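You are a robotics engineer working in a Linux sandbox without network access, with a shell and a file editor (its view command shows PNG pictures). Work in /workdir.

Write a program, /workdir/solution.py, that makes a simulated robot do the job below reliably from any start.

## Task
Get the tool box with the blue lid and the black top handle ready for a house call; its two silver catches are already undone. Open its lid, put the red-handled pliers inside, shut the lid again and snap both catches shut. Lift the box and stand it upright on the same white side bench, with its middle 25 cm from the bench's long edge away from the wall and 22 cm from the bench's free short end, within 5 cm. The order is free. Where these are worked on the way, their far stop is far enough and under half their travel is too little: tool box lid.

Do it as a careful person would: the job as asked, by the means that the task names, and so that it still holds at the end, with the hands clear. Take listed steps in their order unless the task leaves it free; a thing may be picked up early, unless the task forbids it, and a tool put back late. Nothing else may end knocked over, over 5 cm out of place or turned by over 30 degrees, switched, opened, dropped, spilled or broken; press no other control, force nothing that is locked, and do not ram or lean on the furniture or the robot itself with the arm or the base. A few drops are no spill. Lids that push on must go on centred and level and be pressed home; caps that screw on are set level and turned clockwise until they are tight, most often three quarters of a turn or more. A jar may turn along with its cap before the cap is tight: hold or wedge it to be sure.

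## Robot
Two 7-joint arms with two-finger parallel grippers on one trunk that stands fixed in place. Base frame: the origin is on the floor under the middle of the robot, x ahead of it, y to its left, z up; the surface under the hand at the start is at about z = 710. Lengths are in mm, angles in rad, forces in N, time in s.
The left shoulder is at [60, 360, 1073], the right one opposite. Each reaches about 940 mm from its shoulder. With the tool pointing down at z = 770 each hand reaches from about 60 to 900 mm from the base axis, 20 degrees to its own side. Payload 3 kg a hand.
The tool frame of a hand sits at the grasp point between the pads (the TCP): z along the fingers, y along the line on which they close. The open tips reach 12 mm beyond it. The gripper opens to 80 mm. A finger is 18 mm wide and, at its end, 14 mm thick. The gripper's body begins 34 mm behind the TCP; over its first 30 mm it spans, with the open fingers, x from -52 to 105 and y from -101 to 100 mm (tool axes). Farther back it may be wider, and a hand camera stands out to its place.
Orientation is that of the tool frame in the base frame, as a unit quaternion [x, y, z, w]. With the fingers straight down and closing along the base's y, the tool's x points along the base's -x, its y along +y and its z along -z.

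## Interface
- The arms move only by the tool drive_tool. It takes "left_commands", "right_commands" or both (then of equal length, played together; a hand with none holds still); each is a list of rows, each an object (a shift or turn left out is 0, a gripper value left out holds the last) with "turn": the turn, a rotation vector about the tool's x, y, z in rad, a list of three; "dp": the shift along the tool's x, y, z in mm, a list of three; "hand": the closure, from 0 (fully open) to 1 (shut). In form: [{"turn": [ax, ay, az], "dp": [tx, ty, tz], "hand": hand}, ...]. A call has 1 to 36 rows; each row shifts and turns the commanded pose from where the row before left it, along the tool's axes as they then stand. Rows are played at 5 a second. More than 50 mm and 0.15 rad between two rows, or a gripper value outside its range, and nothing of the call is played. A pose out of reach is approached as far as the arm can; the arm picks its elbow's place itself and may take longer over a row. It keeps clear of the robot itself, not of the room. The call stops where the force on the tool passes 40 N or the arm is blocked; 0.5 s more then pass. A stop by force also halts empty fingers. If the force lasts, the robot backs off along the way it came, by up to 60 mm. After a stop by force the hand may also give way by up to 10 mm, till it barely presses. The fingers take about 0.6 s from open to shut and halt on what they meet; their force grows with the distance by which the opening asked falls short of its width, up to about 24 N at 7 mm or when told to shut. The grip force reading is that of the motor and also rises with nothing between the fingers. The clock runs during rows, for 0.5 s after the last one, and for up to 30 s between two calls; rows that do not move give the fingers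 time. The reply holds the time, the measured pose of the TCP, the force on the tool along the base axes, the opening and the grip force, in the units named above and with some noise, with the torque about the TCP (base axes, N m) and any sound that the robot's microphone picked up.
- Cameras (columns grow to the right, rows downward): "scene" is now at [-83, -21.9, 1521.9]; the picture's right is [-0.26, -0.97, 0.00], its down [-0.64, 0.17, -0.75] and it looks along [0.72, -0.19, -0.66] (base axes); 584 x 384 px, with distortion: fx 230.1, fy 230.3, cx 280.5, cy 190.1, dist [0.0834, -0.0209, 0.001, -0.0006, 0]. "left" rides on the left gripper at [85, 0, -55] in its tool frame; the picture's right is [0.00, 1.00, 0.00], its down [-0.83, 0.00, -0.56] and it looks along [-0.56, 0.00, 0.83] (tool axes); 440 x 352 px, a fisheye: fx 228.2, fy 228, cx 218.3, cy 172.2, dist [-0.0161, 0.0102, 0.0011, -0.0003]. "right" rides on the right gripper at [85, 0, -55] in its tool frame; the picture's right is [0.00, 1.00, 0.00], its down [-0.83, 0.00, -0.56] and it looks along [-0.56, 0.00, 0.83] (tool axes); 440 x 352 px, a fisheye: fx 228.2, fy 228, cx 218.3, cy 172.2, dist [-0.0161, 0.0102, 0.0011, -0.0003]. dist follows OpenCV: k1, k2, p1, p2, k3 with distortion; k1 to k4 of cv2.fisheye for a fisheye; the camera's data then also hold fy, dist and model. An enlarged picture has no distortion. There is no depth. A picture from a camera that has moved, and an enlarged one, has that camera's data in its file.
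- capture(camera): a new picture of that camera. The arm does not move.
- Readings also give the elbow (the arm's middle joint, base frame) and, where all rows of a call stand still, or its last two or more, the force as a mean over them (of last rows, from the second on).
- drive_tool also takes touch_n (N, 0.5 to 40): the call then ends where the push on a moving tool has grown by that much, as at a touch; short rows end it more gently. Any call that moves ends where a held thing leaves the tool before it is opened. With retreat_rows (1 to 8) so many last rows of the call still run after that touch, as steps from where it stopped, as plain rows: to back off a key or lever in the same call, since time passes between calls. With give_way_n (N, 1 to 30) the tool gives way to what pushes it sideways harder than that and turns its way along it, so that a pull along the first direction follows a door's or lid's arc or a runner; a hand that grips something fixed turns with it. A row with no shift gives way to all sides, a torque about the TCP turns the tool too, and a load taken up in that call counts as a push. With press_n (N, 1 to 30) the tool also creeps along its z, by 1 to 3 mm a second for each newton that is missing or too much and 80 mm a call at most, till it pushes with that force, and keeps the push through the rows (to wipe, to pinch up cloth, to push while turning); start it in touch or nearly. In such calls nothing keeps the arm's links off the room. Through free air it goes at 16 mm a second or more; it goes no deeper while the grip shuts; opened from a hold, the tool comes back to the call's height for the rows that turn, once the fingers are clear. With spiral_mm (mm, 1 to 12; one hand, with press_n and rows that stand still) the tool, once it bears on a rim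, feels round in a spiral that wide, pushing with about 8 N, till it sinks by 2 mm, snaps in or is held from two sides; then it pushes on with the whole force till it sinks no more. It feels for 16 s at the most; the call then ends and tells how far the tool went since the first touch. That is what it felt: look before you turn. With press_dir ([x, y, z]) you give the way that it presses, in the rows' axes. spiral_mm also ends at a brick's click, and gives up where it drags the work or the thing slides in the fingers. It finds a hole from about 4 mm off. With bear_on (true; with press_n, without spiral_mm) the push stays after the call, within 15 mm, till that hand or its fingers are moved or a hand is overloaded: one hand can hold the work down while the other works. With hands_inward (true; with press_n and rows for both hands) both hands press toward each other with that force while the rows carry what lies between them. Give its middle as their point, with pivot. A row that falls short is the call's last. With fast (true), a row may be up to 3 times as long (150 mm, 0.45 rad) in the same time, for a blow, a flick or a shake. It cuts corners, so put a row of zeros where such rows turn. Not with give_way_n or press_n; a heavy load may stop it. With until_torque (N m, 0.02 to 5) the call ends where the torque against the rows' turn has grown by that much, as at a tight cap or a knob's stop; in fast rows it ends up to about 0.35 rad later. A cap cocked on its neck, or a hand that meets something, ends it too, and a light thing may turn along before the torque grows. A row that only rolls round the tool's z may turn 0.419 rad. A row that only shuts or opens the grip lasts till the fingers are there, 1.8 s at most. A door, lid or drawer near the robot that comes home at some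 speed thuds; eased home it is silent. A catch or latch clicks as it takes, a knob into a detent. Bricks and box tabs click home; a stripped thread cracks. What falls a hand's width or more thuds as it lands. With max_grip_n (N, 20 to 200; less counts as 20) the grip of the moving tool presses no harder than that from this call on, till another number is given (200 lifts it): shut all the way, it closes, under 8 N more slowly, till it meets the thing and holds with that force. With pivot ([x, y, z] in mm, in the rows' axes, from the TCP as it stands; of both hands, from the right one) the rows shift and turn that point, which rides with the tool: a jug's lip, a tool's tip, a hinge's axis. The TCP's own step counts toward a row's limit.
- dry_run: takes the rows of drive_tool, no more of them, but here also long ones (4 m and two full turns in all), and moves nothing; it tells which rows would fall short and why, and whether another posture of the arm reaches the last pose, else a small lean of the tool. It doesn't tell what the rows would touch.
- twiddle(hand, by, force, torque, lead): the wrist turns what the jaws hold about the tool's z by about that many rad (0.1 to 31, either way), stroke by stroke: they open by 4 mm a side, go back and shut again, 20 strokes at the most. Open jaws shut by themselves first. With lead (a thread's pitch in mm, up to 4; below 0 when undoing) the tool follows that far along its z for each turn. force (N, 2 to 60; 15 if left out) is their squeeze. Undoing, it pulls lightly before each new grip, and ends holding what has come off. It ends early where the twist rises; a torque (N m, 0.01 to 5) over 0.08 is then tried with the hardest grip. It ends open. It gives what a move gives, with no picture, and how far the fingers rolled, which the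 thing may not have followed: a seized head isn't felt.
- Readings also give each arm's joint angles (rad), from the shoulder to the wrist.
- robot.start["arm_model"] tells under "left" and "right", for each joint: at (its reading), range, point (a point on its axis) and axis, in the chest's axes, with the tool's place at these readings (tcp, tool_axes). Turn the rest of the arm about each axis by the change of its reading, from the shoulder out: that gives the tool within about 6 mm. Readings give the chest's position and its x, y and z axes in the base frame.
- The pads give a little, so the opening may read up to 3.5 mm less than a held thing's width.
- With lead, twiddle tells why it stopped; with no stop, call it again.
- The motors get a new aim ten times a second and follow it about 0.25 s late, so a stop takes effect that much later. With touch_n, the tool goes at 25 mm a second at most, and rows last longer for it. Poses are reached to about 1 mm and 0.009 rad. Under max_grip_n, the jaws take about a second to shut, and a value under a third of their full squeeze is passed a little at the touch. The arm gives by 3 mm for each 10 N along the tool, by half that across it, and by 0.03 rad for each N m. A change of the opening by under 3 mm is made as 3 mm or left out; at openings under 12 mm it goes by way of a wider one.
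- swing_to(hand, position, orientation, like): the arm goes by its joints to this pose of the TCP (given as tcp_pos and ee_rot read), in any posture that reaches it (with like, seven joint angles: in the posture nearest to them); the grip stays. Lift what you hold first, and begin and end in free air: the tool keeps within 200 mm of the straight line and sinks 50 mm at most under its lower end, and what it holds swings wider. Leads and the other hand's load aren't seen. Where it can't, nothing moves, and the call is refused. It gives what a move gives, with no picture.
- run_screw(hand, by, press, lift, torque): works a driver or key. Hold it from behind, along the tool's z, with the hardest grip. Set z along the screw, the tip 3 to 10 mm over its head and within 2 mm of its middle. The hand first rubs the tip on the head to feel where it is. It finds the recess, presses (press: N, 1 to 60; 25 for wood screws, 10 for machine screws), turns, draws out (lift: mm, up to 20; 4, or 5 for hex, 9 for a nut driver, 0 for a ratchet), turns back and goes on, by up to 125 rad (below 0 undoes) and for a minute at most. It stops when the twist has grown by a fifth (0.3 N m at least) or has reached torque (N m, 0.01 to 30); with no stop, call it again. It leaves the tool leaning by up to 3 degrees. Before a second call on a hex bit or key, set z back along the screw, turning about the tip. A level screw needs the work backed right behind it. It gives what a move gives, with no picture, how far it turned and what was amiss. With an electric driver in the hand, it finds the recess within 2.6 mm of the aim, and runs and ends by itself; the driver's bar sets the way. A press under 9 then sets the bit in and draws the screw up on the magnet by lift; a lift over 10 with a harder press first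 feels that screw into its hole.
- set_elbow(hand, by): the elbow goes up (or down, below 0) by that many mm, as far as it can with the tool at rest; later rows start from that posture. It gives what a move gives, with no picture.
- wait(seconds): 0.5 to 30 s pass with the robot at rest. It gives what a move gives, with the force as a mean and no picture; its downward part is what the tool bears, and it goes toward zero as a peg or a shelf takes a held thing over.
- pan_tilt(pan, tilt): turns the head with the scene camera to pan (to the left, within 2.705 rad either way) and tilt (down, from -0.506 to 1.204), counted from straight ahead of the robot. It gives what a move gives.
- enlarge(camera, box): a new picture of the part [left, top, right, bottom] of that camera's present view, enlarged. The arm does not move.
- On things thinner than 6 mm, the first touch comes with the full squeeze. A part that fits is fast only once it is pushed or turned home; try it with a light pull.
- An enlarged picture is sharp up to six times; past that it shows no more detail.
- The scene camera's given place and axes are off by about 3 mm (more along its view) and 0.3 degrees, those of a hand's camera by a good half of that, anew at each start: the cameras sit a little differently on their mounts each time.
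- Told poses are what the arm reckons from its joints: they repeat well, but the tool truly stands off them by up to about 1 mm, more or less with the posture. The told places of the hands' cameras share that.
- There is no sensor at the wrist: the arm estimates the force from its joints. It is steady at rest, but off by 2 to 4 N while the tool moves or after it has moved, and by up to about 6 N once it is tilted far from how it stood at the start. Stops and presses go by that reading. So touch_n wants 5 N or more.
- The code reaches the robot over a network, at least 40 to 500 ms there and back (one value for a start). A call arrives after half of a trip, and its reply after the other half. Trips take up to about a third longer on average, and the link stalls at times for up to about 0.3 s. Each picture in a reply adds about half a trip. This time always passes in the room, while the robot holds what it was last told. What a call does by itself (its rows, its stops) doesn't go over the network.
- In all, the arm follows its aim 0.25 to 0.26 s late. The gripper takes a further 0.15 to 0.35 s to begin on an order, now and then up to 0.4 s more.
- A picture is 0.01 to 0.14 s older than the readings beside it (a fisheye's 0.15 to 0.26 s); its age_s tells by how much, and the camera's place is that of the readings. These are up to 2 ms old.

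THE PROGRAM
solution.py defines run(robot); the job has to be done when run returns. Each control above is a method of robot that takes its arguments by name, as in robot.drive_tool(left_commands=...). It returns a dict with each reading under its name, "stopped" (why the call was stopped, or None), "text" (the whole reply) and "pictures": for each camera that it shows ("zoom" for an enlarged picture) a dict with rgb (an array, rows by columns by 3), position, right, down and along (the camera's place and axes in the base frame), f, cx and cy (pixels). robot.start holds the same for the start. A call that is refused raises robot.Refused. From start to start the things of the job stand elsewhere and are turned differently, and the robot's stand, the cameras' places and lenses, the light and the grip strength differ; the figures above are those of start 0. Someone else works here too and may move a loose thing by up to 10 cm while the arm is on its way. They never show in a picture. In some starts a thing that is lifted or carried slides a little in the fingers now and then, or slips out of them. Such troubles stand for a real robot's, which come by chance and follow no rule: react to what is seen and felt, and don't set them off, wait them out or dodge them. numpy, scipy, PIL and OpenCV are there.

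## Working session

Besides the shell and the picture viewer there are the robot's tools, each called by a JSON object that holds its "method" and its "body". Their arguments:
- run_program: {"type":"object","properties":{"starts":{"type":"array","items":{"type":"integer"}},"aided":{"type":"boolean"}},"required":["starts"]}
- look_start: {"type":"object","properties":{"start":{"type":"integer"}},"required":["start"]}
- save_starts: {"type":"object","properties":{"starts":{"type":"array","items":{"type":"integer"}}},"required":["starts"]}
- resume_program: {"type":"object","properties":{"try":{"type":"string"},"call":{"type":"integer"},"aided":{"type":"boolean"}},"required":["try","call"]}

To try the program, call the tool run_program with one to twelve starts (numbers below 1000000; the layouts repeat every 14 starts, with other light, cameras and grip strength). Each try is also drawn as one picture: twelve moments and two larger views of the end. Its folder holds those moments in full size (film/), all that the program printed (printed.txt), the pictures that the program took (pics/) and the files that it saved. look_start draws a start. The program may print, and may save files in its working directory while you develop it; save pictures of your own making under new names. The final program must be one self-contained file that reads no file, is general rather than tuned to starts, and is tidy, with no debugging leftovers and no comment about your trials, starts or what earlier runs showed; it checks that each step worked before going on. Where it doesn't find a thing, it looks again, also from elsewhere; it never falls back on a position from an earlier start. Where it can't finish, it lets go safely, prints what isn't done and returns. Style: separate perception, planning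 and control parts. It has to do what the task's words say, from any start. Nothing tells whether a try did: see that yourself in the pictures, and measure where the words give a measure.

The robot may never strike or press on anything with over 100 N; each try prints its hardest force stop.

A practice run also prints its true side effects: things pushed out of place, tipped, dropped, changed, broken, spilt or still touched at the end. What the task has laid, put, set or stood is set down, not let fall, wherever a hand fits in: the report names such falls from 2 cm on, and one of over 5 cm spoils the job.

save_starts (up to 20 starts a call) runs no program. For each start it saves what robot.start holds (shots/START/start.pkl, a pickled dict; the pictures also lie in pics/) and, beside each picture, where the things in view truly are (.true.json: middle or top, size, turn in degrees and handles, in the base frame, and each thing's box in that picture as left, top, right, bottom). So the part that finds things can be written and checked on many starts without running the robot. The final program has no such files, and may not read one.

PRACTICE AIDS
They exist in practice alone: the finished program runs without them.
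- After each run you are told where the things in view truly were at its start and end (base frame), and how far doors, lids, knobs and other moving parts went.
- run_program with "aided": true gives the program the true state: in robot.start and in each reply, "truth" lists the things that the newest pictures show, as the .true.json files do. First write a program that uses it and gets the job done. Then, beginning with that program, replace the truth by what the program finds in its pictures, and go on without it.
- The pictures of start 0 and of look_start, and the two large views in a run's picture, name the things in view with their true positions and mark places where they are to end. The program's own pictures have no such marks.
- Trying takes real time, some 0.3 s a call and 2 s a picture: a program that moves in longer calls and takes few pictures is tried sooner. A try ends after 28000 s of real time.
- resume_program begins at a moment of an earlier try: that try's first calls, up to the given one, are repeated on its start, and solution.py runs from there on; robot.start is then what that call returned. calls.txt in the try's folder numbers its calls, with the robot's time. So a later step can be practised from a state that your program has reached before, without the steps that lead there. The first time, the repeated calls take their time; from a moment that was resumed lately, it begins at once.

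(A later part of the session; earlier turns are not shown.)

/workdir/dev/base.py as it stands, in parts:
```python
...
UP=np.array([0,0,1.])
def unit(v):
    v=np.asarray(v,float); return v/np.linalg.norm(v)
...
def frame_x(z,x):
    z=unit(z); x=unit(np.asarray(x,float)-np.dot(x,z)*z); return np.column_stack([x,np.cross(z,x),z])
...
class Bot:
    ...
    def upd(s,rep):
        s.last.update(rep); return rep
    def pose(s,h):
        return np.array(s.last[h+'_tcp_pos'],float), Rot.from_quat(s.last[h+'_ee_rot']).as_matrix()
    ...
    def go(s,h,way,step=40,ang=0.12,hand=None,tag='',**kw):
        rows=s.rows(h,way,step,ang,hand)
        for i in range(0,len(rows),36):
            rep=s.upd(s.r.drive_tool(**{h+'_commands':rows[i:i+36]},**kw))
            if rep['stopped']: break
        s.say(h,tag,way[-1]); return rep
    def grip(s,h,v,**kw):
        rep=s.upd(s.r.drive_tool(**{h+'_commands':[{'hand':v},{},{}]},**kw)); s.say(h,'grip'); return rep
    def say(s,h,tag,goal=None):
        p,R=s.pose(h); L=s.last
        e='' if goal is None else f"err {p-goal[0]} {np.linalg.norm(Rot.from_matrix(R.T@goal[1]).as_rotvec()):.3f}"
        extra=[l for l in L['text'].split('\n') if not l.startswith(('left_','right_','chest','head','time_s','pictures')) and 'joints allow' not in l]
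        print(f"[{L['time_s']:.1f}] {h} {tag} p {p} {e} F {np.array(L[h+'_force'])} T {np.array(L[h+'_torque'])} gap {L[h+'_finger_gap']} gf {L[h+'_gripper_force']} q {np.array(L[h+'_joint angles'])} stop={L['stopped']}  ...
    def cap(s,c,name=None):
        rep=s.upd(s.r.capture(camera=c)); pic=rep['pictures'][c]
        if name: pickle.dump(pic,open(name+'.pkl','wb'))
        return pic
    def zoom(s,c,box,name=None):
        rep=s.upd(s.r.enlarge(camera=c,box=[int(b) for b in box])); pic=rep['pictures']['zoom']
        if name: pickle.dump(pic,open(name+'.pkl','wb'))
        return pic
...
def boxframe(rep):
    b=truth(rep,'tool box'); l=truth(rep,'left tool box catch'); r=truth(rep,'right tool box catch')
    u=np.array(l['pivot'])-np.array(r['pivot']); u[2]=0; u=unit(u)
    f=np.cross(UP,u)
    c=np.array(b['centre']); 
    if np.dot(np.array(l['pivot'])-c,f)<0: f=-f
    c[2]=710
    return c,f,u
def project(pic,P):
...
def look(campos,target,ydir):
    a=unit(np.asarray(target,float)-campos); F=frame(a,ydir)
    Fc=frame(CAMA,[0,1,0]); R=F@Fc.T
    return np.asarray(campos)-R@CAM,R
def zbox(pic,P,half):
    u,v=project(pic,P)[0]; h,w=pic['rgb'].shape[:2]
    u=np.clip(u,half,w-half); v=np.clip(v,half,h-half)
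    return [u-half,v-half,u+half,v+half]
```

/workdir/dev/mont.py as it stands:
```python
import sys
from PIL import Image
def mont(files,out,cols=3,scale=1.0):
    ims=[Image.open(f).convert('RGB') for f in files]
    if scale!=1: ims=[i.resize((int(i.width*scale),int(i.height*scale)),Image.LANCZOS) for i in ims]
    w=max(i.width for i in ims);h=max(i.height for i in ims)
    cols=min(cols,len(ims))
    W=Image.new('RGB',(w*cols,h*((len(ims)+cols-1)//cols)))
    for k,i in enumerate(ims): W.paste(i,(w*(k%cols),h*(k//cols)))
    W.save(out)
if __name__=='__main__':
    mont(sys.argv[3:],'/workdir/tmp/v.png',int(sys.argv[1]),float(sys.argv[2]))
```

{"method": "run_program", "body": {"starts": [0], "aided": true}}

```text
start 0: the program ran to its end; ended at 29 s after 21 calls; force stops 0; side effects: none; picture: runs/006_start0/film.png
truly, at the start (base frame, mm): tool box lid middle [670.0, 80.0, 874.0], turned to -0.0 degrees (shut 0.0, open 105.0); pliers middle [594.0, -231.0, 718.0], turned 126.0 degrees; tool box middle [669.0, 80.0, 771.0], turned -133.0 degrees; left tool box catch middle [651.0, 249.0, 796.0], turned to 90.0 degrees (shut 0.0, open 90.0); right tool box catch middle [500.0, 84.0, 796.0], turned to 90.0 degrees (shut 0.0, open 90.0)
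truly, at the end (base frame, mm): tool box lid middle [801.0, -41.0, 926.0], turned to 105.0 degrees (shut 0.0, open 105.0); pliers middle [594.0, -231.0, 718.0], turned 126.0 degrees; tool box middle [675.0, 75.0, 771.0], turned -133.0 degrees; left tool box catch middle [657.0, 244.0, 796.0], turned to 90.0 degrees (shut 0.0, open 90.0); right tool box catch middle [506.0, 79.0, 796.0], turned to 90.0 degrees (shut 0.0, open 90.0); white side bench top [601.0, -35.0, 710.0], turned -135.0 degrees
truly, parts that move: tool box lid turns from 0 (shut) to 105 (open) degrees: -0 at the start, -0 to 105 on the way, 105 at the end; left tool box catch turns from 0 (shut) to 90 (open) degrees: 90 at the start, 90 to 90 on the way, 90 at the end; right tool box catch turns from 0 (shut) to 90 (open) degrees: 90 at the start, 90 to 90 on the way, 90 at the end
sked; the commanded pose now lies on the row's line, as far along as the tool got"]
[10.7] left grip p [582.7 159.3 843. ]  F [-0.3  0.7 -0.9] T [-0.37  0.09 -0.29] gap 70.0 gf 24.0 q [ 0.97  0.44 -0.6   2.32  2.35  0.6  -2.47] stop=None []
[12.8] left  p [592.2 151.  896.6] err [-0.35  0.57  0.31] 0.006 F [-4.4  1.2 -3.1] T [-0.12 -0.03 -0.07] gap 69.7 gf 24.0 q [ 0.99  0.32 -0.58  2.28  2.13  0.41 -2.26] stop=None []
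[14.6] left  p [609.4 135.  948.9] err [ 0.25 -0.13  0.55] 0.005 F [-2.6  2.5 -1.6] T [-0.15  0.19 -0.22] gap 70.0 gf 24.1 q [ 0.99  0.24 -0.55  2.25  1.69  0.28 -1.82] stop=None []
[16.4] left  p [634.9 111.2 993.1] err [-0.17 -0.06  0.26] 0.002 F [-3.2  3.9  1.6] T [-0.3  -0.06 -0.14] gap 70.0 gf 23.7 q [ 1.04  0.23 -0.59  2.19  1.19  0.3  -1.33] stop=None []
{'name': 'tool box lid', 'centre': [717.0, 37.0, 936.0], 'handles': [[641.0, 107.0, 984.0]], 'moves': 'turns', 'axis': [0.68, 0.73, 0.0], 'pivot': [753.0, 3.0, 834.0], 'now': 43.7, 'shut_open': [0.0, 105.0]}
[18.4] left  p [ 668.2   80.5 1027.6] err [-0.35  0.08  0.84] 0.004 F [-2.9  2.1  2.8] T [-0.15  0.19 -0.14] gap 69.7 gf 23.6 q [ 1.1   0.3  -0.69  2.04  0.87  0.43 -0.97] stop=None []
[20.2] left  p [ 707.3   44.2 1049.5] err [-0.02 -0.5   1.69] 0.005 F [-1.7 -0.9  7.4] T [-0.1   0.22 -0.22] gap 69.7 gf 24.2 q [ 1.1   0.46 -0.74  1.78  0.77  0.64 -0.81] stop=None []
[22.0] left  p [ 749.5    5.5 1057.1] err [ 0.74 -1.03  2.54] 0.004 F [-0.5  0.3  7.4] T [-0.49  0.05 -0.04] gap 70.0 gf 23.7 q [ 1.    0.65 -0.71  1.45  0.72  0.85 -0.67] stop=None []
[23.8] left  p [ 790.1  -32.1 1050.5] err [ 0.04 -0.58  3.94] 0.011 F [ 3.4 -1.1 14.8] T [-0.4   0.25 -0.09] gap 70.0 gf 23.8 q [ 0.84  0.9  -0.66  1.01  0.69  1.06 -0.53] stop=None []
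{'name': 'tool box lid', 'centre': [800.0, -40.0, 927.0], 'handles': [[793.0, -34.0, 1041.0]], 'moves': 'turns', 'axis': [0.68, 0.73, 0.0], 'pivot': [753.0, 3.0, 834.0], 'now': 103.8, 'shut_open': [0.0, 105.0]}
[26.4] left grip p [ 790.2  -32.2 1050.4]  F [-0.7  0.5  0.5] T [-0.26  0.33 -0.05] gap 79.9 gf 0.2 q [ 0.83  0.9  -0.66  1.    0.69  1.06 -0.53] stop=None []
[28.9] left  p [ 599.   144.4 1053.5] err [-0.5   0.37 -6.5 ] 0.012 F [ 1.6  0.6 -1. ] T [-0.3   0.19 -0.02] gap 79.9 gf 0.0 q [ 1.3   0.13 -0.95  2.03  0.17  0.97 -0.48] stop=None []
{'name': 'tool box lid', 'centre': [801.0, -41.0, 926.0], 'handles': [[796.0, -37.0, 1040.0]], 'moves': 'turns', 'axis': [0.68, 0.73, 0.0], 'pivot': [753.0, 3.0, 834.0], 'now': 105.0, 'shut_open': [0.0, 105.0]}
```

```bash
cd /workdir/runs/006_start0; head -4 printed.txt | cut -c1-600; cd pics; ls *.png; python3 /workdir/dev/mont.py 4 0.9 $(ls *.png | tail -8)
```

```text
[2.2] right  p [ 449.  -400.2 1250.4] err [-1.  -0.2  0.4] 0.004 F [-0.3 -0.8  1.5] T [ 0.18 -0.19 -0.01] gap 79.9 gf 0.2 q [ 0.12 -0.52 -0.16  2.12 -0.08  1.54 -0.02] stop=None []
[5.7] left  p [560.7 179.2 869.8] err [-0.33 -0.26  0.66] 0.004 F [-0.2 -1.4 -0.7] T [-0.04 -0.18 -0.13] gap 79.9 gf 0.0 q [ 0.99  0.3  -0.65  2.42  2.32  0.57 -2.51] stop=None []
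[8.6] left  p [582.9 159.3 842.9] err [-3.48  3.19  2.69] 0.006 F [-0.2  0.3 -0.8] T [-0.15 -0.2  -0.13] gap 79.9 gf 0.0 q [ 0.97  0.44 -0.6   2.31  2.35  0.6  -2.47] stop=stopped in row 10 (left hand): the force on the tool changed by as much as was asked; the commanded pose now lies on the row's line, as far along as the tool got ["stopped in row 10 (left hand): the force on the tool changed by as much as was asked; the commanded pose now lies on the row's line, as far along as the tool got"]
[10.7] left grip p [582.7 159.3 843. ]  F [-0.3  0.7 -0.9] T [-0.37  0.09 -0.29] gap 70.0 gf 24.0 q [ 0.97  0.44 -0.6   2.32  2.35  0.6  -2.47] stop=None []
000_left.png
000_right.png
000_scene.png
004_left.png
007_left.png
009_zoom.png
014_left.png
020_left.png
021_zoom.png
025_left.png
026_zoom.png
```

View /workdir/tmp/v.png

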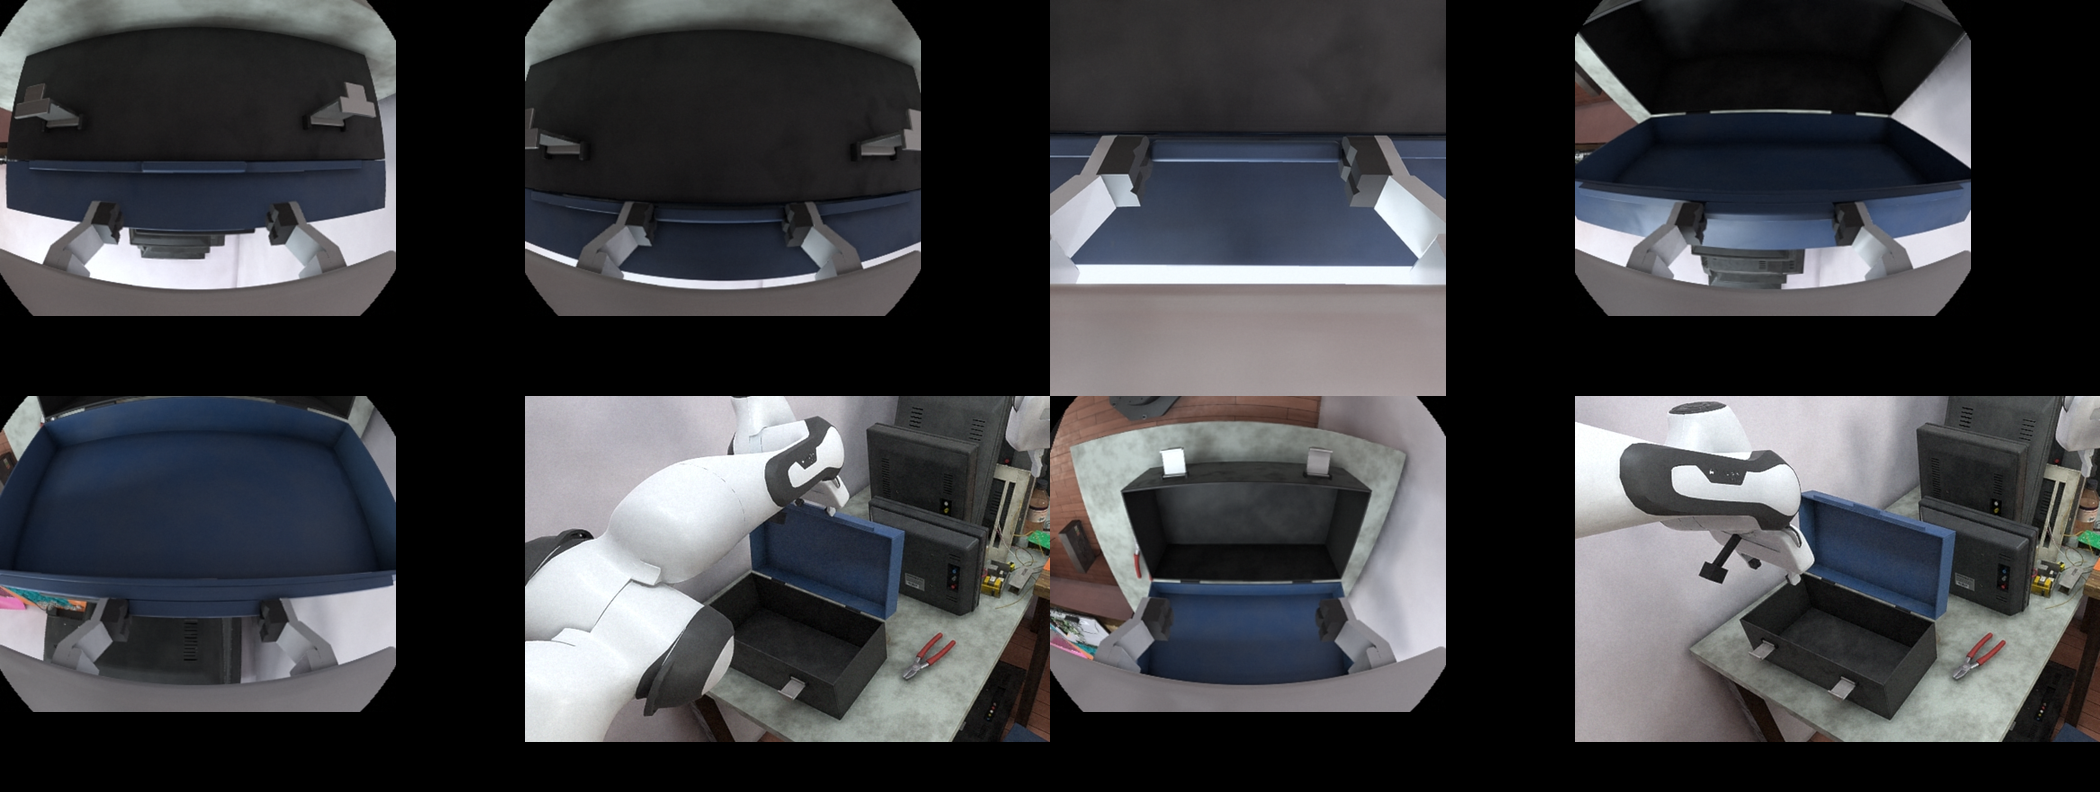

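```bash
cd /workdir; cat > dev/e5.py <<'EOF'
def run(robot):
    b=Bot(robot)
    c,f,u=boxframe(robot.start); c=c-5*f
    print(c,f,u)
    P=lambda a,bb,z: c+f*a+u*bb+UP*z
    h='left'
    b.go('right',[(np.array([400,-450,1250.]),b.pose('right')[1])])
    b.go(h,[look(P(125,340,330),P(125,100,200),-f)])
    b.go(h,[look(P(125,330,112),P(125,0,112),-f)])
    pic=b.cap(h,'a'); b.zoom(h,zbox(pic,P(125,130,105),40),'az')
    b.go(h,[look(P(125,340,330),P(125,100,200),-f)])
    b.go(h,[look(P(112,130,340),P(112,60,130),-f)])
    pic=b.cap(h,'b'); b.zoom(h,zbox(pic,P(112,10,127),50),'bz');b.zoom(h,zbox(pic,P(125,112,90),40),'bz2')
    b.go(h,[look(P(0,340,300),P(0,0,200),-f)])
    b.go(h,[look(P(0,330,197),P(0,0,197),-f)])
    pic=b.cap(h,'c'); b.zoom(h,zbox(pic,P(0,70,190),37),'cz')
EOF
cat dev/base.py dev/e5.py > solution.py
```

```text
(no output)
```

{"method": "run_program", "body": {"starts": [2], "aided": true}}

```text
start 2: the program ran to its end; ended at 14 s after 14 calls; force stops 0; side effects: none; picture: runs/007_start2/film.png
truly, at the start (base frame, mm): tool box lid middle [699.0, 102.0, 874.0], turned to -0.0 degrees (shut 0.0, open 105.0); pliers middle [390.0, -222.0, 718.0], turned 75.0 degrees; tool box middle [698.0, 102.0, 771.0], turned -45.0 degrees; left tool box catch middle [529.0, 92.0, 796.0], turned to 90.0 degrees (shut 0.0, open 90.0); right tool box catch middle [687.0, -67.0, 796.0], turned to 90.0 degrees (shut 0.0, open 90.0); white side bench top [566.0, -71.0, 710.0], turned -135.0 degrees
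truly, at the end (base frame, mm): tool box lid middle [699.0, 102.0, 874.0], turned to -0.0 degrees (shut 0.0, open 105.0); pliers middle [390.0, -222.0, 718.0], turned 75.0 degrees; tool box middle [698.0, 102.0, 771.0], turned -45.0 degrees; left tool box catch middle [529.0, 92.0, 796.0], turned to 90.0 degrees (shut 0.0, open 90.0); right tool box catch middle [687.0, -67.0, 796.0], turned to 90.0 degrees (shut 0.0, open 90.0); white side bench top [566.0, -71.0, 710.0], turned -135.0 degrees
truly, parts that move: tool box lid turns from 0 (shut) to 105 (open) degrees: -0 at the start, -0 to -0 on the way, -0 at the end; left tool box catch turns from 0 (shut) to 90 (open) degrees: 90 at the start, 90 to 90 on the way, 90 at the end; right tool box catch turns from 0 (shut) to 90 (open) degrees: 90 at the start, 90 to 90 on the way, 90 at the end
[701.55 105.52 710.  ] [-0.71 -0.7   0.  ] [-0.7   0.71  0.  ]
[1.9] right  p [ 399.7 -450.4 1249.8] err [-0.3 -0.4 -0.2] 0.002 F [0.8 0.1 0. ] T [ 0.05  0.   -0.04] gap 79.9 gf 0.1 q [-0.   -0.65 -0.18  2.21 -0.1   1.57 -0.14] stop=None []
[4.0] left  p [ 443.8  187.4 1030.3] err [-0.47  0.31 -0.17] 0.005 F [-2.1  0.   0.5] T [-0.02 -0.25 -0.01] gap 79.9 gf 0.0 q [ 0.48 -0.5  -0.07  2.84  0.37  0.37 -0.69] stop=None []
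[6.6] left  p [446.1 184.4 862.1] err [ 0.16 -1.01  0.48] 0.006 F [-2.8  1.3 -0.6] T [-0.33 -0.32  0.28] gap 79.9 gf 0.1 q [ 0.14  0.05  0.2   2.75  2.54  0.68 -2.92] stop=None []
[8.5] left  p [ 444.6  188.6 1030.5] err [0.33 1.51 0.03] 0.003 F [ 0.4  2.1 -0.1] T [-0.32 -0.16 -0.11] gap 79.9 gf 0.2 q [ 0.05 -0.52  0.4   2.79  0.8   0.49 -0.99] stop=None []
[10.4] left  p [577.2  70.  973.7] err [-0.53 -1.23 -0.44] 0.006 F [-0.7  1.9  0.3] T [-0.21 -0.02  0.06] gap 79.9 gf 0.1 q [-0.04  0.47  0.67  1.74 -0.35  1.32 -0.04] stop=None []
[13.0] left  p [ 533.7  275.4 1021. ] err [ 0.93  0.03 -0.72] 0.011 F [-2.8  1.2  0.7] T [-0.23 -0.25  0.18] gap 79.9 gf 0.0 q [-0.2  -0.28  0.35  2.62  1.25  0.51 -1.68] stop=None []
[14.2] left  p [534.5 274.2 946.9] err [-0.11  0.68  0.28] 0.006 F [-3.9  1.2  0.4] T [-0.23 -0.4   0.33] gap 79.9 gf 0.1 q [-0.18 -0.07  0.27  2.62  1.96  0.62 -2.46] stop=None []
```

```bash
cd /workdir; cat > tmp/meas2.py <<'EOF'
import sys; sys.path.insert(0,'/workdir/dev')
from base import *
L=lambda n: pickle.load(open(f'/workdir/runs/007_start2/{n}.pkl','rb'))
c=np.array([701.55,105.52,710]); u=unit([-158,159,0]); f=-np.cross(UP,u); 
if f[0]>0:f=-f
def grid(pic,o,e1,e2,r1,r2,k=8):
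    A,B=np.meshgrid(np.arange(*r1,1/k),np.arange(r2[1],r2[0],-1/k))
    uv=project(pic,(o+A[...,None]*e1+B[...,None]*e2).reshape(-1,3)).reshape(*A.shape,2).astype(np.float32)
    im=cv2.remap(pic['rgb'],uv[...,0],uv[...,1],cv2.INTER_CUBIC)
    im=(255*(im/255.)**0.6).astype(np.uint8)
    for a in range(r1[0],r1[1],10):
        cv2.line(im,((a-r1[0])*k,0),((a-r1[0])*k,2000),(255,255,0),1); cv2.putText(im,str(a),((a-r1[0])*k+2,12),0,0.45,(255,0,0))
    for a in range(r2[0],r2[1],10):
        cv2.line(im,(0,(r2[1]-a)*k),(2000,(r2[1]-a)*k),(255,255,0),1); cv2.putText(im,str(a),(2,(r2[1]-a)*k-2),0,0.45,(255,0,0))
    return im
ims=[grid(L('az'),c+u*131,f,UP,(90,160),(60,140),7),grid(L('bz'),c+UP*131,f,u,(90,130),(-20,60),7),grid(L('bz2'),c+UP*90,f,u,(90,160),(70,150),7),grid(L('cz'),c+u*72,f,UP,(-20,20),(140,220),7)]
Image.fromarray(np.hstack(ims)).save('tmp/v.png')
EOF
python3 tmp/meas2.py
```

```text
(no output)
```

View /workdir/tmp/v.png

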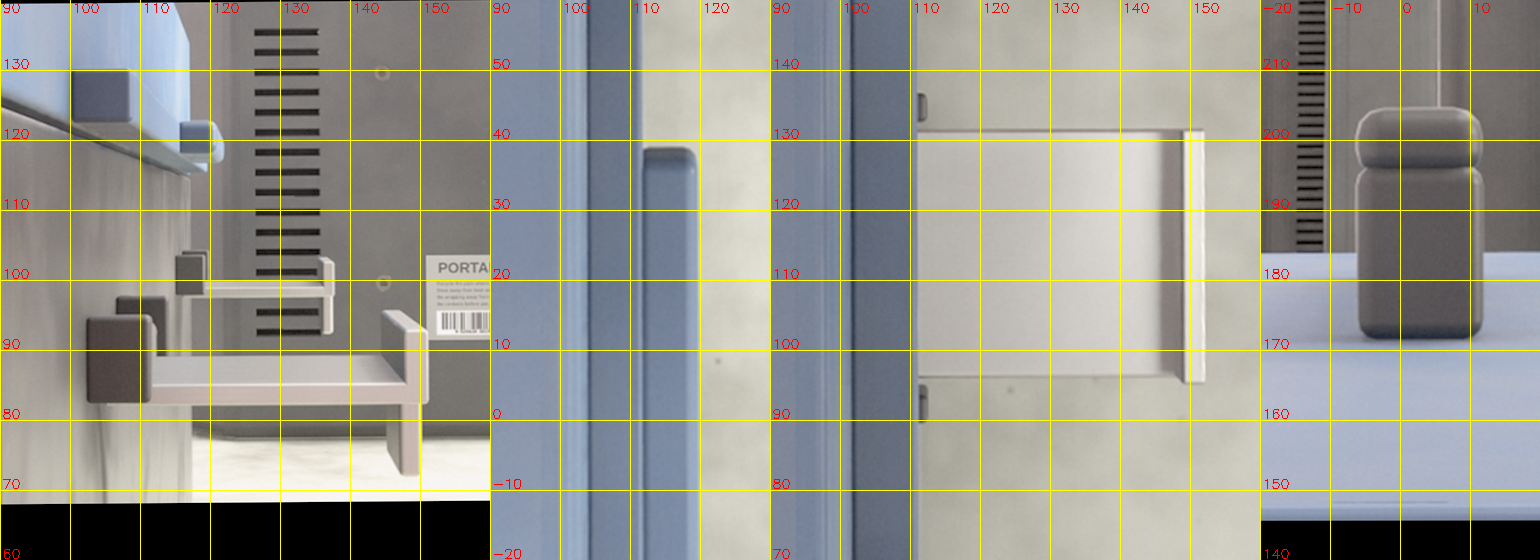

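```bash
cd /workdir; cat >> dev/base.py <<'EOF'
def state(b):
    t={k['name']:k for k in b.last['truth']}
    s=''
    for n in ('tool box lid','left tool box catch','right tool box catch'):
        if n in t: s+=f" {n[:8]} {t[n]['now']}"
    if 'tool box' in t: s+=f" box {t['tool box']['centre']} {t['tool box']['yaw']} {t['tool box']['tilt']}"
    print('    ',s)
EOF
cat > dev/e6.py <<'EOF'
def run(robot):
    b=Bot(robot)
    c,f,u=boxframe(robot.start); c=c-4.5*f
    P=lambda a,bb,z: c+f*a+u*bb+UP*z
    h='left'
    def tool(p,cam=-1):
        p=np.radians(p); z=-f*np.cos(p)-UP*np.sin(p); return frame_x(z,cam*(-f*np.sin(p)+UP*np.cos(p)))
    b.go('right',[(np.array([450,-400,1250.]),b.pose('right')[1])])
    R=tool(45); off=R@np.array([-9,0,12.])
    # right catch: pinch
    y=-112
    def at(t):
        t=np.radians(t); a,z=40,-7.5
        return P(106+a*np.cos(t)-z*np.sin(t)-4,y,92+a*np.sin(t)+z*np.cos(t))-off,R
    b.go(h,[(at(0)[0]-R[:,2]*100+UP*80,R),(at(0)[0]-R[:,2]*50,R)],hand=0.25)
    b.go(h,[at(0)],step=10)
    b.grip(h,1.0); b.cap(h); state(b)
    for t in (20,40,60):
        b.go(h,[at(t-10),at(t)],step=5); state(b)
    b.grip(h,0.3); state(b)
    b.go(h,[(at(60)[0]-R[:,2]*30,R)]); state(b); b.cap(h)
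    # left catch: lift with closed fingers
    y=112
    b.go(h,[(P(190,y,100),R)],hand=1.0)
    b.go(h,[(P(170,y,55)-off,R),(P(136,y,55)-off,R)],step=10); state(b)
    for z in range(65,115,10):
        b.go(h,[(P(136,y,z)-off,R)],step=5); state(b)
    b.cap(h)
    for a,z in ((132,110),(128,114),(124,117),(122,118),(120,118),(118,118),(116,118),(114,118),(112,118),(110,118)):
        b.go(h,[(P(a,y,z)-off,R)],step=2); state(b)
    b.cap(h)
EOF
cat dev/base.py dev/e6.py > solution.py
```

```text
(no output)
```

{"method": "run_program", "body": {"starts": [0], "aided": true}}

```text
start 0: the program ran to its end; ended at 38 s after 30 calls; force stops 0; side effects: field box catch left is still touched; picture: runs/008_start0/film.png
truly, at the start (base frame, mm): tool box lid middle [670.0, 80.0, 874.0], turned to -0.0 degrees (shut 0.0, open 105.0); pliers middle [594.0, -231.0, 718.0], turned 126.0 degrees; tool box middle [669.0, 80.0, 771.0], turned -133.0 degrees; left tool box catch middle [651.0, 249.0, 796.0], turned to 90.0 degrees (shut 0.0, open 90.0); right tool box catch middle [500.0, 84.0, 796.0], turned to 90.0 degrees (shut 0.0, open 90.0)
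truly, at the end (base frame, mm): tool box lid middle [671.0, 78.0, 874.0], turned to -0.0 degrees (shut 0.0, open 105.0); pliers middle [594.0, -231.0, 718.0], turned 126.0 degrees; tool box middle [671.0, 79.0, 771.0], turned -133.0 degrees; left tool box catch middle [669.0, 235.0, 828.0], turned to 4.5 degrees (shut 0.0, open 90.0); right tool box catch middle [507.0, 79.0, 821.0], turned to 32.2 degrees (shut 0.0, open 90.0)
truly, parts that move: tool box lid turns from 0 (shut) to 105 (open) degrees: -0 at the start, -0 to -0 on the way, -0 at the end; left tool box catch turns from 0 (shut) to 90 (open) degrees: 90 at the start, 4.5 to 90 on the way, 4.5 at the end; right tool box catch turns from 0 (shut) to 90 (open) degrees: 90 at the start, 32.1 to 90 on the way, 32.2 at the end
 [-1.92 -0.96  2.02  2.24  2.2   1.07 -2.07] stop=None []
      tool box -0.0 left too 29.0 right to 32.1 box [670.0, 79.0, 771.0] -133.0 0
[30.4] left  p [643.3 256.4 826.2] err [0.17 0.29 0.08] 0.005 F [-1.5  0.5 -3.9] T [-0.36 -0.11 -0.29] gap 0.0 gf 19.3 q [-1.91 -0.95  2.02  2.24  2.2   1.06 -2.07] stop=None []
      tool box -0.0 left too 22.8 right to 32.1 box [670.0, 79.0, 771.0] -133.0 0
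[31.7] left  p [645.9 254.4 828.6] err [-0.17  1.   -0.52] 0.004 F [-1.3  0.1 -3.1] T [-0.33 -0.23 -0.18] gap 0.0 gf 19.4 q [-1.91 -0.95  2.02  2.23  2.21  1.05 -2.05] stop=None []
      tool box -0.0 left too 17.4 right to 32.2 box [670.0, 79.0, 771.0] -133.0 0
[32.7] left  p [647.8 251.5 829.5] err [ 0.26 -0.55 -0.62] 0.006 F [-1.5  1.2 -2.9] T [-0.24 -0.19  0.02] gap 0.0 gf 18.8 q [-1.91 -0.95  2.02  2.23  2.2   1.05 -2.05] stop=None []
      tool box -0.0 left too 13.3 right to 32.2 box [670.0, 79.0, 771.0] -133.0 0
[33.5] left  p [649.1 250.3 831. ] err [ 0.09 -0.39  0.88] 0.005 F [-0.4  0.5 -2.3] T [-0.4  -0.03 -0.2 ] gap 0.0 gf 19.1 q [-1.91 -0.95  2.01  2.22  2.19  1.05 -2.04] stop=None []
      tool box -0.0 left too 10.5 right to 32.2 box [670.0, 79.0, 771.0] -133.0 0
[34.3] left  p [650.  249.7 829.8] err [-0.49  0.36 -0.32] 0.004 F [-0.5  0.7 -1.2] T [-0.24  0.07 -0.05] gap 0.0 gf 18.8 q [-1.91 -0.96  2.02  2.22  2.19  1.05 -2.04] stop=None []
      tool box -0.0 left too 10.5 right to 32.2 box [670.0, 79.0, 771.0] -133.0 0
[35.3] left  p [652.7 247.5 829.7] err [ 0.74 -0.48 -0.42] 0.005 F [ 0.3 -0.2 -1.3] T [-0.25 -0.04 -0.21] gap 0.0 gf 19.1 q [-1.91 -0.96  2.02  2.21  2.2   1.04 -2.03] stop=None []
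      tool box -0.0 left too 7.4 right to 32.2 box [670.0, 79.0, 771.0] -133.0 0
[36.1] left  p [652.3 246.9 830.8] err [-1.13  0.27  0.68] 0.006 F [ 0.8  0.  -1.7] T [-0.21 -0.03 -0.38] gap 0.0 gf 18.9 q [-1.91 -0.96  2.02  2.21  2.2   1.04 -2.03] stop=None []
      tool box -0.0 left too 5.2 right to 32.2 box [670.0, 79.0, 771.0] -133.0 0
[37.1] left  p [655.3 245.9 830. ] err [ 0.4   0.63 -0.12] 0.008 F [-1.7  1.2 -2. ] T [-0.5  -0.1  -0.22] gap 0.0 gf 19.0 q [-1.92 -0.97  2.02  2.2   2.19  1.05 -2.02] stop=None []
      tool box -0.0 left too 4.6 right to 32.2 box [670.0, 79.0, 771.0] -133.0 0
[38.1] left  p [655.8 245.2 829.9] err [-0.57  1.28 -0.22] 0.006 F [-2.   3.3 -1.6] T [-0.24 -0.08 -0.17] gap 0.0 gf 18.6 q [-1.91 -0.97  2.02  2.2   2.2   1.05 -2.03] stop=None []
      tool box -0.0 left too 4.5 right to 32.2 box [671.0, 79.0, 771.0] -133.0 0
```

```bash
cd /workdir; cat $(ls -d runs/*_start0 | tail -1)/printed.txt | sed 's/ T \[[^]]*\]//; s/ q \[[^]]*\]//; s/stop=None//; s/tool box//g' | head -30
```

```text
[2.2] right  p [ 448.9 -400.2 1250.5] err [-1.1 -0.2  0.5] 0.004 F [-0.4 -0.9  1.5] gap 79.9 gf 0.2  []
[7.1] left  p [454.9 124.5 832.8] err [-0.16 -0.3   0.82] 0.004 F [-1.3 -0.7 -0.5] gap 59.8 gf 0.0  []
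[8.9] left  p [480.6 100.9 796.4] err [-0.46  0.05 -0.22] 0.003 F [-0.8  0.8 -0.6] gap 59.8 gf 0.1  []
[10.5] left grip p [480.6 101.  796.4]  F [-1.   0.9 -0.4] gap 36.0 gf 24.7  []
       -0.0 left too 90.0 right to 90.0 box [669.0, 80.0, 771.0] -133.0 0
[12.1] left  p [481.  100.3 810.3] err [ 0.05 -0.65 -0.45] 0.007 F [-2.  -3.4 -3.4] gap 36.0 gf 24.0  []
       -0.0 left too 90.0 right to 71.3 box [669.0, 80.0, 771.0] -133.0 0
[13.6] left  p [484.4  97.5 823.3] err [-0.   -0.27 -0.79] 0.003 F [-1.8 -3.3 -4.9] gap 36.0 gf 23.7  []
       -0.0 left too 90.0 right to 52.2 box [669.0, 80.0, 771.0] -133.0 0
[15.0] left  p [491.2  91.7 834.9] err [ 0.2   0.   -0.11] 0.003 F [-2.5 -1.9 -5.3] gap 36.0 gf 24.0  []
       -0.0 left too 90.0 right to 32.2 box [669.0, 81.0, 771.0] -133.0 0
[17.1] left grip p [491.2  91.6 834.9]  F [-1.4 -0.7 -0.9] gap 55.8 gf 0.0  []
       -0.0 left too 90.0 right to 32.1 box [669.0, 81.0, 771.0] -133.0 0
[17.9] left  p [475.1 106.  857.1] err [-0.3  -0.07  0.87] 0.003 F [ 0.  -1.4  0.2] gap 55.8 gf 0.1  []
       -0.0 left too 90.0 right to 32.1 box [669.0, 81.0, 771.0] -133.0 0
[19.8] left  p [608.6 289.3 809.2] err [ 0.15  1.24 -0.8 ] 0.004 F [-0.5 -2.2  0.5] gap 0.0 gf 18.7  []
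[22.2] left  p [637.  260.9 768.3] err [-0.25 -0.63  1.18] 0.002 F [-1.2  0.2 -1.9] gap 0.0 gf 18.9  []
       -0.0 left too 90.0 right to 32.1 box [669.0, 81.0, 771.0] -133.0 0
[23.2] left  p [636.8 262.3 776.3] err [-0.45  0.77 -0.82] 0.006 F [-3.   1.2 -3.2] gap 0.0 gf 19.0  []
       -0.0 left too 84.5 right to 32.1 box [669.0, 81.0, 771.0] -133.0 0
[24.4] left  p [637.8 262.5 787.4] err [0.55 0.97 0.28] 0.007 F [-3.6  2.5 -3.2] gap 0.0 gf 19.1  []
       -0.0 left too 70.4 right to 32.1 box [670.0, 79.0, 771.0] -133.0 0
[25.5] left  p [637.8 260.  796.8] err [ 0.55 -1.53 -0.32] 0.008 F [-2.9  0.7 -3.7] gap 0.0 gf 18.7  []
       -0.0 left too 57.0 right to 32.1 box [670.0, 79.0, 771.0] -133.0 0
[26.7] left  p [637.  261.6 807.2] err [-0.25  0.07  0.08] 0.006 F [-1.  -0.7 -3.8] gap 0.0 gf 18.4  []
       -0.0 left too 48.4 right to 32.1 box [670.0, 79.0, 771.0] -133.0 0
[27.7] left  p [636.8 261.5 817.3] err [-0.45 -0.03  0.18] 0.006 F [-1.1 -0.1 -3.9] gap 0.0 gf 19.0  []
       -0.0 left too 39.0 right to 32.1 box [670.0, 79.0, 771.0] -133.0 0
[29.2] left  p [640.6 258.1 822.6] err [ 0.41 -0.72  0.48] 0.008 F [-0.8  0.2 -3.1] gap 0.0 gf 19.0  []
       -0.0 left too 29.0 right to 32.1 box [670.0, 79.0, 771.0] -133.0 0
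```

```bash
cd /workdir; python3 - <<'EOF'
s=open('dev/base.py').read()
s=s.replace("""        print(f"[{L['time_s']:.1f}] {h} {tag} p {p} {e} F {np.array(L[h+'_force'])} T {np.array(L[h+'_torque'])} gap {L[h+'_finger_gap']} gf {L[h+'_gripper_force']} q {np.array(L[h+'_joint angles'])} stop={L['stopped']} {extra}")""",
"""        print(f"[{L['time_s']:.1f}] {h} {tag} {p} {e} F {np.array(L[h+'_force'])} gap {L[h+'_finger_gap']} {extra or ''}")""")
s=s.replace("""f"err {p-goal[0]} {np.linalg.norm(Rot.from_matrix(R.T@goal[1]).as_rotvec()):.3f}\"""","""f"err {np.linalg.norm(p-goal[0]):.1f} {np.linalg.norm(Rot.from_matrix(R.T@goal[1]).as_rotvec()):.3f}\"""")
open('dev/base.py','w').write(s)
EOF
cat > dev/e7.py <<'EOF'
def run(robot):
    b=Bot(robot)
    f=unit([-0.735,0.678,0]); u=np.cross(f,UP); c=np.array([671,79,710])-4.5*f
    P=lambda a,bb,z: c+f*a+u*bb+UP*z
    h='left'
    def tool(p,cam=-1):
        p=np.radians(p); z=-f*np.cos(p)-UP*np.sin(p); return frame_x(z,cam*(-f*np.sin(p)+UP*np.cos(p)))
    R=tool(45); off=R@np.array([-9,0,12.]); y=112
    b.go(h,[(P(116,y,118)-off,R)],step=5)
    Rr=frame_x(-UP+0.25*u,-u)
    b.go('right',[(P(0,-30,330),Rr),(P(0,0,240),Rr)],hand=0.4)
    b.go('right',[(P(0,0,198),Rr)],step=10)
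    b.grip('right',1.0)
    b.upd(robot.drive_tool(right_commands=[{}]*8,press_n=20,bear_on=True)); b.say('right','press'); state(b)
    for a in range(112,96,-1):
        b.go(h,[(P(a,y,118)-off,R)],step=2,tag=f'a={a}'); state(b); print('      R',b.last['right_force'])
        if 'click' in b.last['text'] or b.last['stopped']: break
    b.cap(h)
EOF
cat dev/base.py dev/e7.py > solution.py
```

```text
(no output)
```

{"method": "resume_program", "body": {"try": "runs/008_start0", "call": 30, "aided": true}}

```text
start 0: the program ran to its end; ended at 60 s after 18 calls; force stops 1, the hardest at 52 N; side effects: field box lid is still touched; field box catch left is still touched; picture: runs/009_start0/film.png
truly, at the start (base frame, mm): tool box lid middle [670.0, 80.0, 874.0], turned to -0.0 degrees (shut 0.0, open 105.0); pliers middle [594.0, -231.0, 718.0], turned 126.0 degrees; tool box middle [669.0, 80.0, 771.0], turned -133.0 degrees; left tool box catch middle [651.0, 249.0, 796.0], turned to 90.0 degrees (shut 0.0, open 90.0); right tool box catch middle [500.0, 84.0, 796.0], turned to 90.0 degrees (shut 0.0, open 90.0)
truly, at the end (base frame, mm): tool box lid middle [679.0, 76.0, 874.0], turned to -0.0 degrees (shut 0.0, open 105.0); pliers middle [594.0, -231.0, 718.0], turned 126.0 degrees; tool box middle [679.0, 76.0, 771.0], turned -135.0 degrees; left tool box catch middle [682.0, 232.0, 828.0], turned to 4.7 degrees (shut 0.0, open 90.0); right tool box catch middle [515.0, 82.0, 821.0], turned to 32.3 degrees (shut 0.0, open 90.0); portable television middle [830.0, -288.0, 835.0], turned -135.0 degrees
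truly, parts that move: tool box lid turns from 0 (shut) to 105 (open) degrees: -0 at the start, -0 to -0 on the way, -0 at the end; left tool box catch turns from 0 (shut) to 90 (open) degrees: 90 at the start, 3.4 to 90 on the way, 4.7 at the end; right tool box catch turns from 0 (shut) to 90 (open) degrees: 90 at the start, 32.1 to 90 on the way, 32.3 at the end
32.2 box [673.0, 80.0, 771.0] -133.0 0
[49.8] left a=112 [656.1 245.2 829.7] err 1.4 0.006 F [-2.4  0.2 -3.3] gap 0.0 
      tool box -0.0 left too 4.5 right to 32.2 box [673.0, 81.0, 771.0] -133.0 0
      R [-2.7, -6.2, 17.3]
[50.8] left a=111 [657.1 244.9 829.7] err 1.5 0.004 F [-3.   2.1 -5.3] gap 0.0 
      tool box -0.0 left too 3.9 right to 32.3 box [674.0, 81.0, 771.0] -133.0 0
      R [-3.2, -6.7, 19.2]
[51.8] left a=110 [658.1 244.7 829.9] err 1.8 0.005 F [-5.6  4.3 -5. ] gap 0.0 
      tool box -0.0 left too 3.5 right to 32.3 box [674.0, 81.0, 771.0] -133.0 0
      R [-0.8, -6.3, 18.2]
[52.9] left a=109 [659.3 243.2 830.1] err 1.0 0.005 F [-4.3  6.7 -6.3] gap 0.0 
      tool box -0.0 left too 3.5 right to 32.3 box [675.0, 80.0, 771.0] -133.0 0
      R [-1.4, -8.8, 18.7]
[53.7] left a=108 [659.6 241.9 829.9] err 0.5 0.006 F [-6.3  8.3 -5.2] gap 0.0 
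      tool box -0.0 left too 3.4 right to 32.3 box [676.0, 79.0, 771.0] -134.0 0
      R [0.8, -7.1, 17.3]
[54.5] left a=107 [660.6 241.1 830.2] err 0.2 0.002 F [-7.5  8.3 -5.5] gap 0.0 
      tool box -0.0 left too 3.4 right to 32.3 box [677.0, 79.0, 771.0] -134.0 0
      R [-1.6, -10.3, 20.8]
[55.3] left a=106 [661.8 239.9 830.1] err 0.5 0.006 F [-8.4  7.9 -3.4] gap 0.0 
      tool box -0.0 left too 3.5 right to 32.3 box [677.0, 78.0, 771.0] -134.0 0
      R [1.8, -9.8, 18.3]
[56.1] left a=105 [661.6 239.6 830.1] err 0.6 0.002 F [-8.6  8.7 -3.9] gap 0.0 
      tool box -0.0 left too 3.4 right to 32.3 box [677.0, 78.0, 771.0] -134.0 0
      R [2.0, -10.2, 18.1]
[56.9] left a=104 [663.  239.  830.2] err 0.2 0.004 F [-9.4  8.2 -3. ] gap 0.0 
      tool box -0.0 left too 3.5 right to 32.3 box [678.0, 78.0, 771.0] -134.0 0
      R [5.4, -9.2, 15.0]
[57.8] left a=103 [663.5 238.1 830.2] err 0.2 0.005 F [-10.3   8.9  -1.4] gap 0.0 
      tool box -0.0 left too 3.6 right to 32.3 box [679.0, 77.0, 771.0] -135.0 0
      R [8.2, -9.0, 17.4]
[58.6] left a=102 [663.6 238.1 830.2] err 1.0 0.007 F [-10.1   9.8  -2.3] gap 0.0 
      tool box -0.0 left too 3.5 right to 32.3 box [679.0, 77.0, 771.0] -135.0 0
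      R [7.4, -11.6, 19.1]
[59.5] left a=101 [663.8 237.6 829.9] err 1.5 0.004 F [-1.   0.3 -1.8] gap 0.0 ['stops so far: 1, the hardest at 52 N', 'stopped in row 1 (right hand): the force on the tool passed its limit at 52 N (the readings are from after the stop); the commanded pose is now the measured one']
      tool box -0.0 left too 4.7 right to 32.3 box [679.0, 76.0, 771.0] -135.0 0
      R [1.0, -4.8, 1.2]
```

```bash
cd /workdir; head -8 runs/009_start0/printed.txt; ls runs/009_start0/pics runs/009_start0/film | head -30; python3 dev/mont.py 3 1 runs/009_start0/pics/$(ls runs/009_start0/pics | grep left.png | tail -1) runs/009_start0/film/11*.png runs/008_start0/pics/$(ls runs/008_start0/pics | grep left.png | tail -2 | head -1)
```

```text
[39.1] left  [654.6 244.3 829.5] err 2.8 0.007 F [-0.4 -0.7 -2.4] gap 0.0 
[43.1] right  [674.9  76.  950.7] err 0.9 0.005 F [-1.4 -1.9 -0.4] gap 47.9 
[44.7] right  [673.9  75.2 907. ] err 1.3 0.005 F [ 0.6 -1.8  1.8] gap 47.9 
[46.5] right grip [673.7  75.3 906.9]  F [ 0.5 -2.2  2.1] gap 18.0 
[48.7] right press [676.   77.  906.2]  F [-5.1 -8.4 18. ] gap 18.0 
      tool box -0.0 left too 4.9 right to 32.2 box [673.0, 80.0, 771.0] -133.0 0
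[49.8] left a=112 [656.1 245.2 829.7] err 1.4 0.006 F [-2.4  0.2 -3.3] gap 0.0 
      tool box -0.0 left too 4.5 right to 32.2 box [673.0, 81.0, 771.0] -133.0 0
runs/009_start0/film:
00_0s.png
01_7s.png
02_14s.png
03_20s.png
04_25s.png
05_32s.png
06_37s.png
07_43s.png
08_49s.png
09_55s.png
10_60s.png
11_60s.png

runs/009_start0/pics:
037_left.json
037_left.png
058_left.json
058_left.png
```

View /workdir/tmp/v.png

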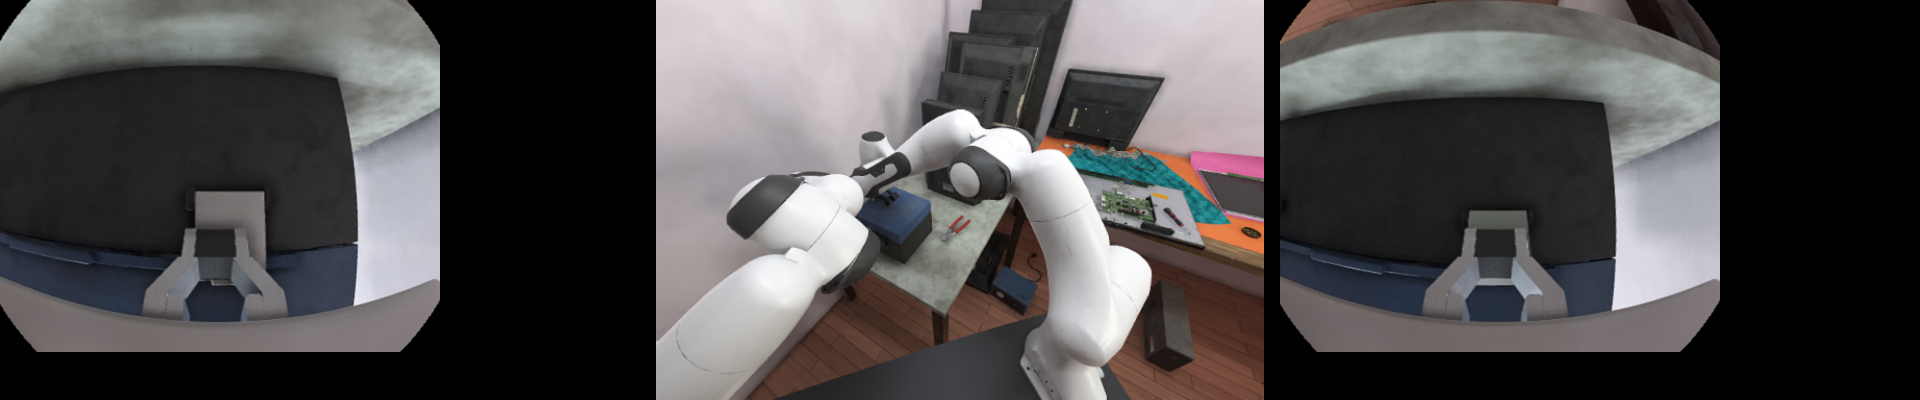

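```bash
cd /workdir; cat > dev/e8.py <<'EOF'
def run(robot):
    b=Bot(robot)
    f=unit([-0.735,0.678,0]); u=np.cross(f,UP); c=np.array([671,79,710])-4.5*f
    P=lambda a,bb,z: c+f*a+u*bb+UP*z
    h='left'
    def tool(p,cam=-1):
        p=np.radians(p); z=-f*np.cos(p)-UP*np.sin(p); return frame_x(z,cam*(-f*np.sin(p)+UP*np.cos(p)))
    R=tool(45); off=R@np.array([-9,0,12.]); y=112
    b.go(h,[(P(150,y,110)-off,R),(P(150,y,140)-off,R)],step=10)
    Rr=frame_x(-UP+0.8*u,f)
    b.go('right',[(P(-100,-50,330),Rr),(P(-120,112,210),Rr)],hand=1.0)
    b.go('right',[(P(-120,112,155),Rr)],step=10); print(b.last['right_joint angles'])
    b.go('right',[(P(-111,112,155),Rr)],step=3); state(b)
    b.cap('right')
    # end face on the thumb tab
    off=R@np.array([-2,0,12.])
    for a in range(136,110,-1):
        b.go(h,[(P(a,y,134)-off,R)],step=2,tag=f'a={a}'); state(b); print('      R',b.last['right_force'])
        if 'click' in b.last['text'] or b.last['stopped']: break
    b.cap(h)
EOF
cat dev/base.py dev/e8.py > solution.py
```

```text
(no output)
```

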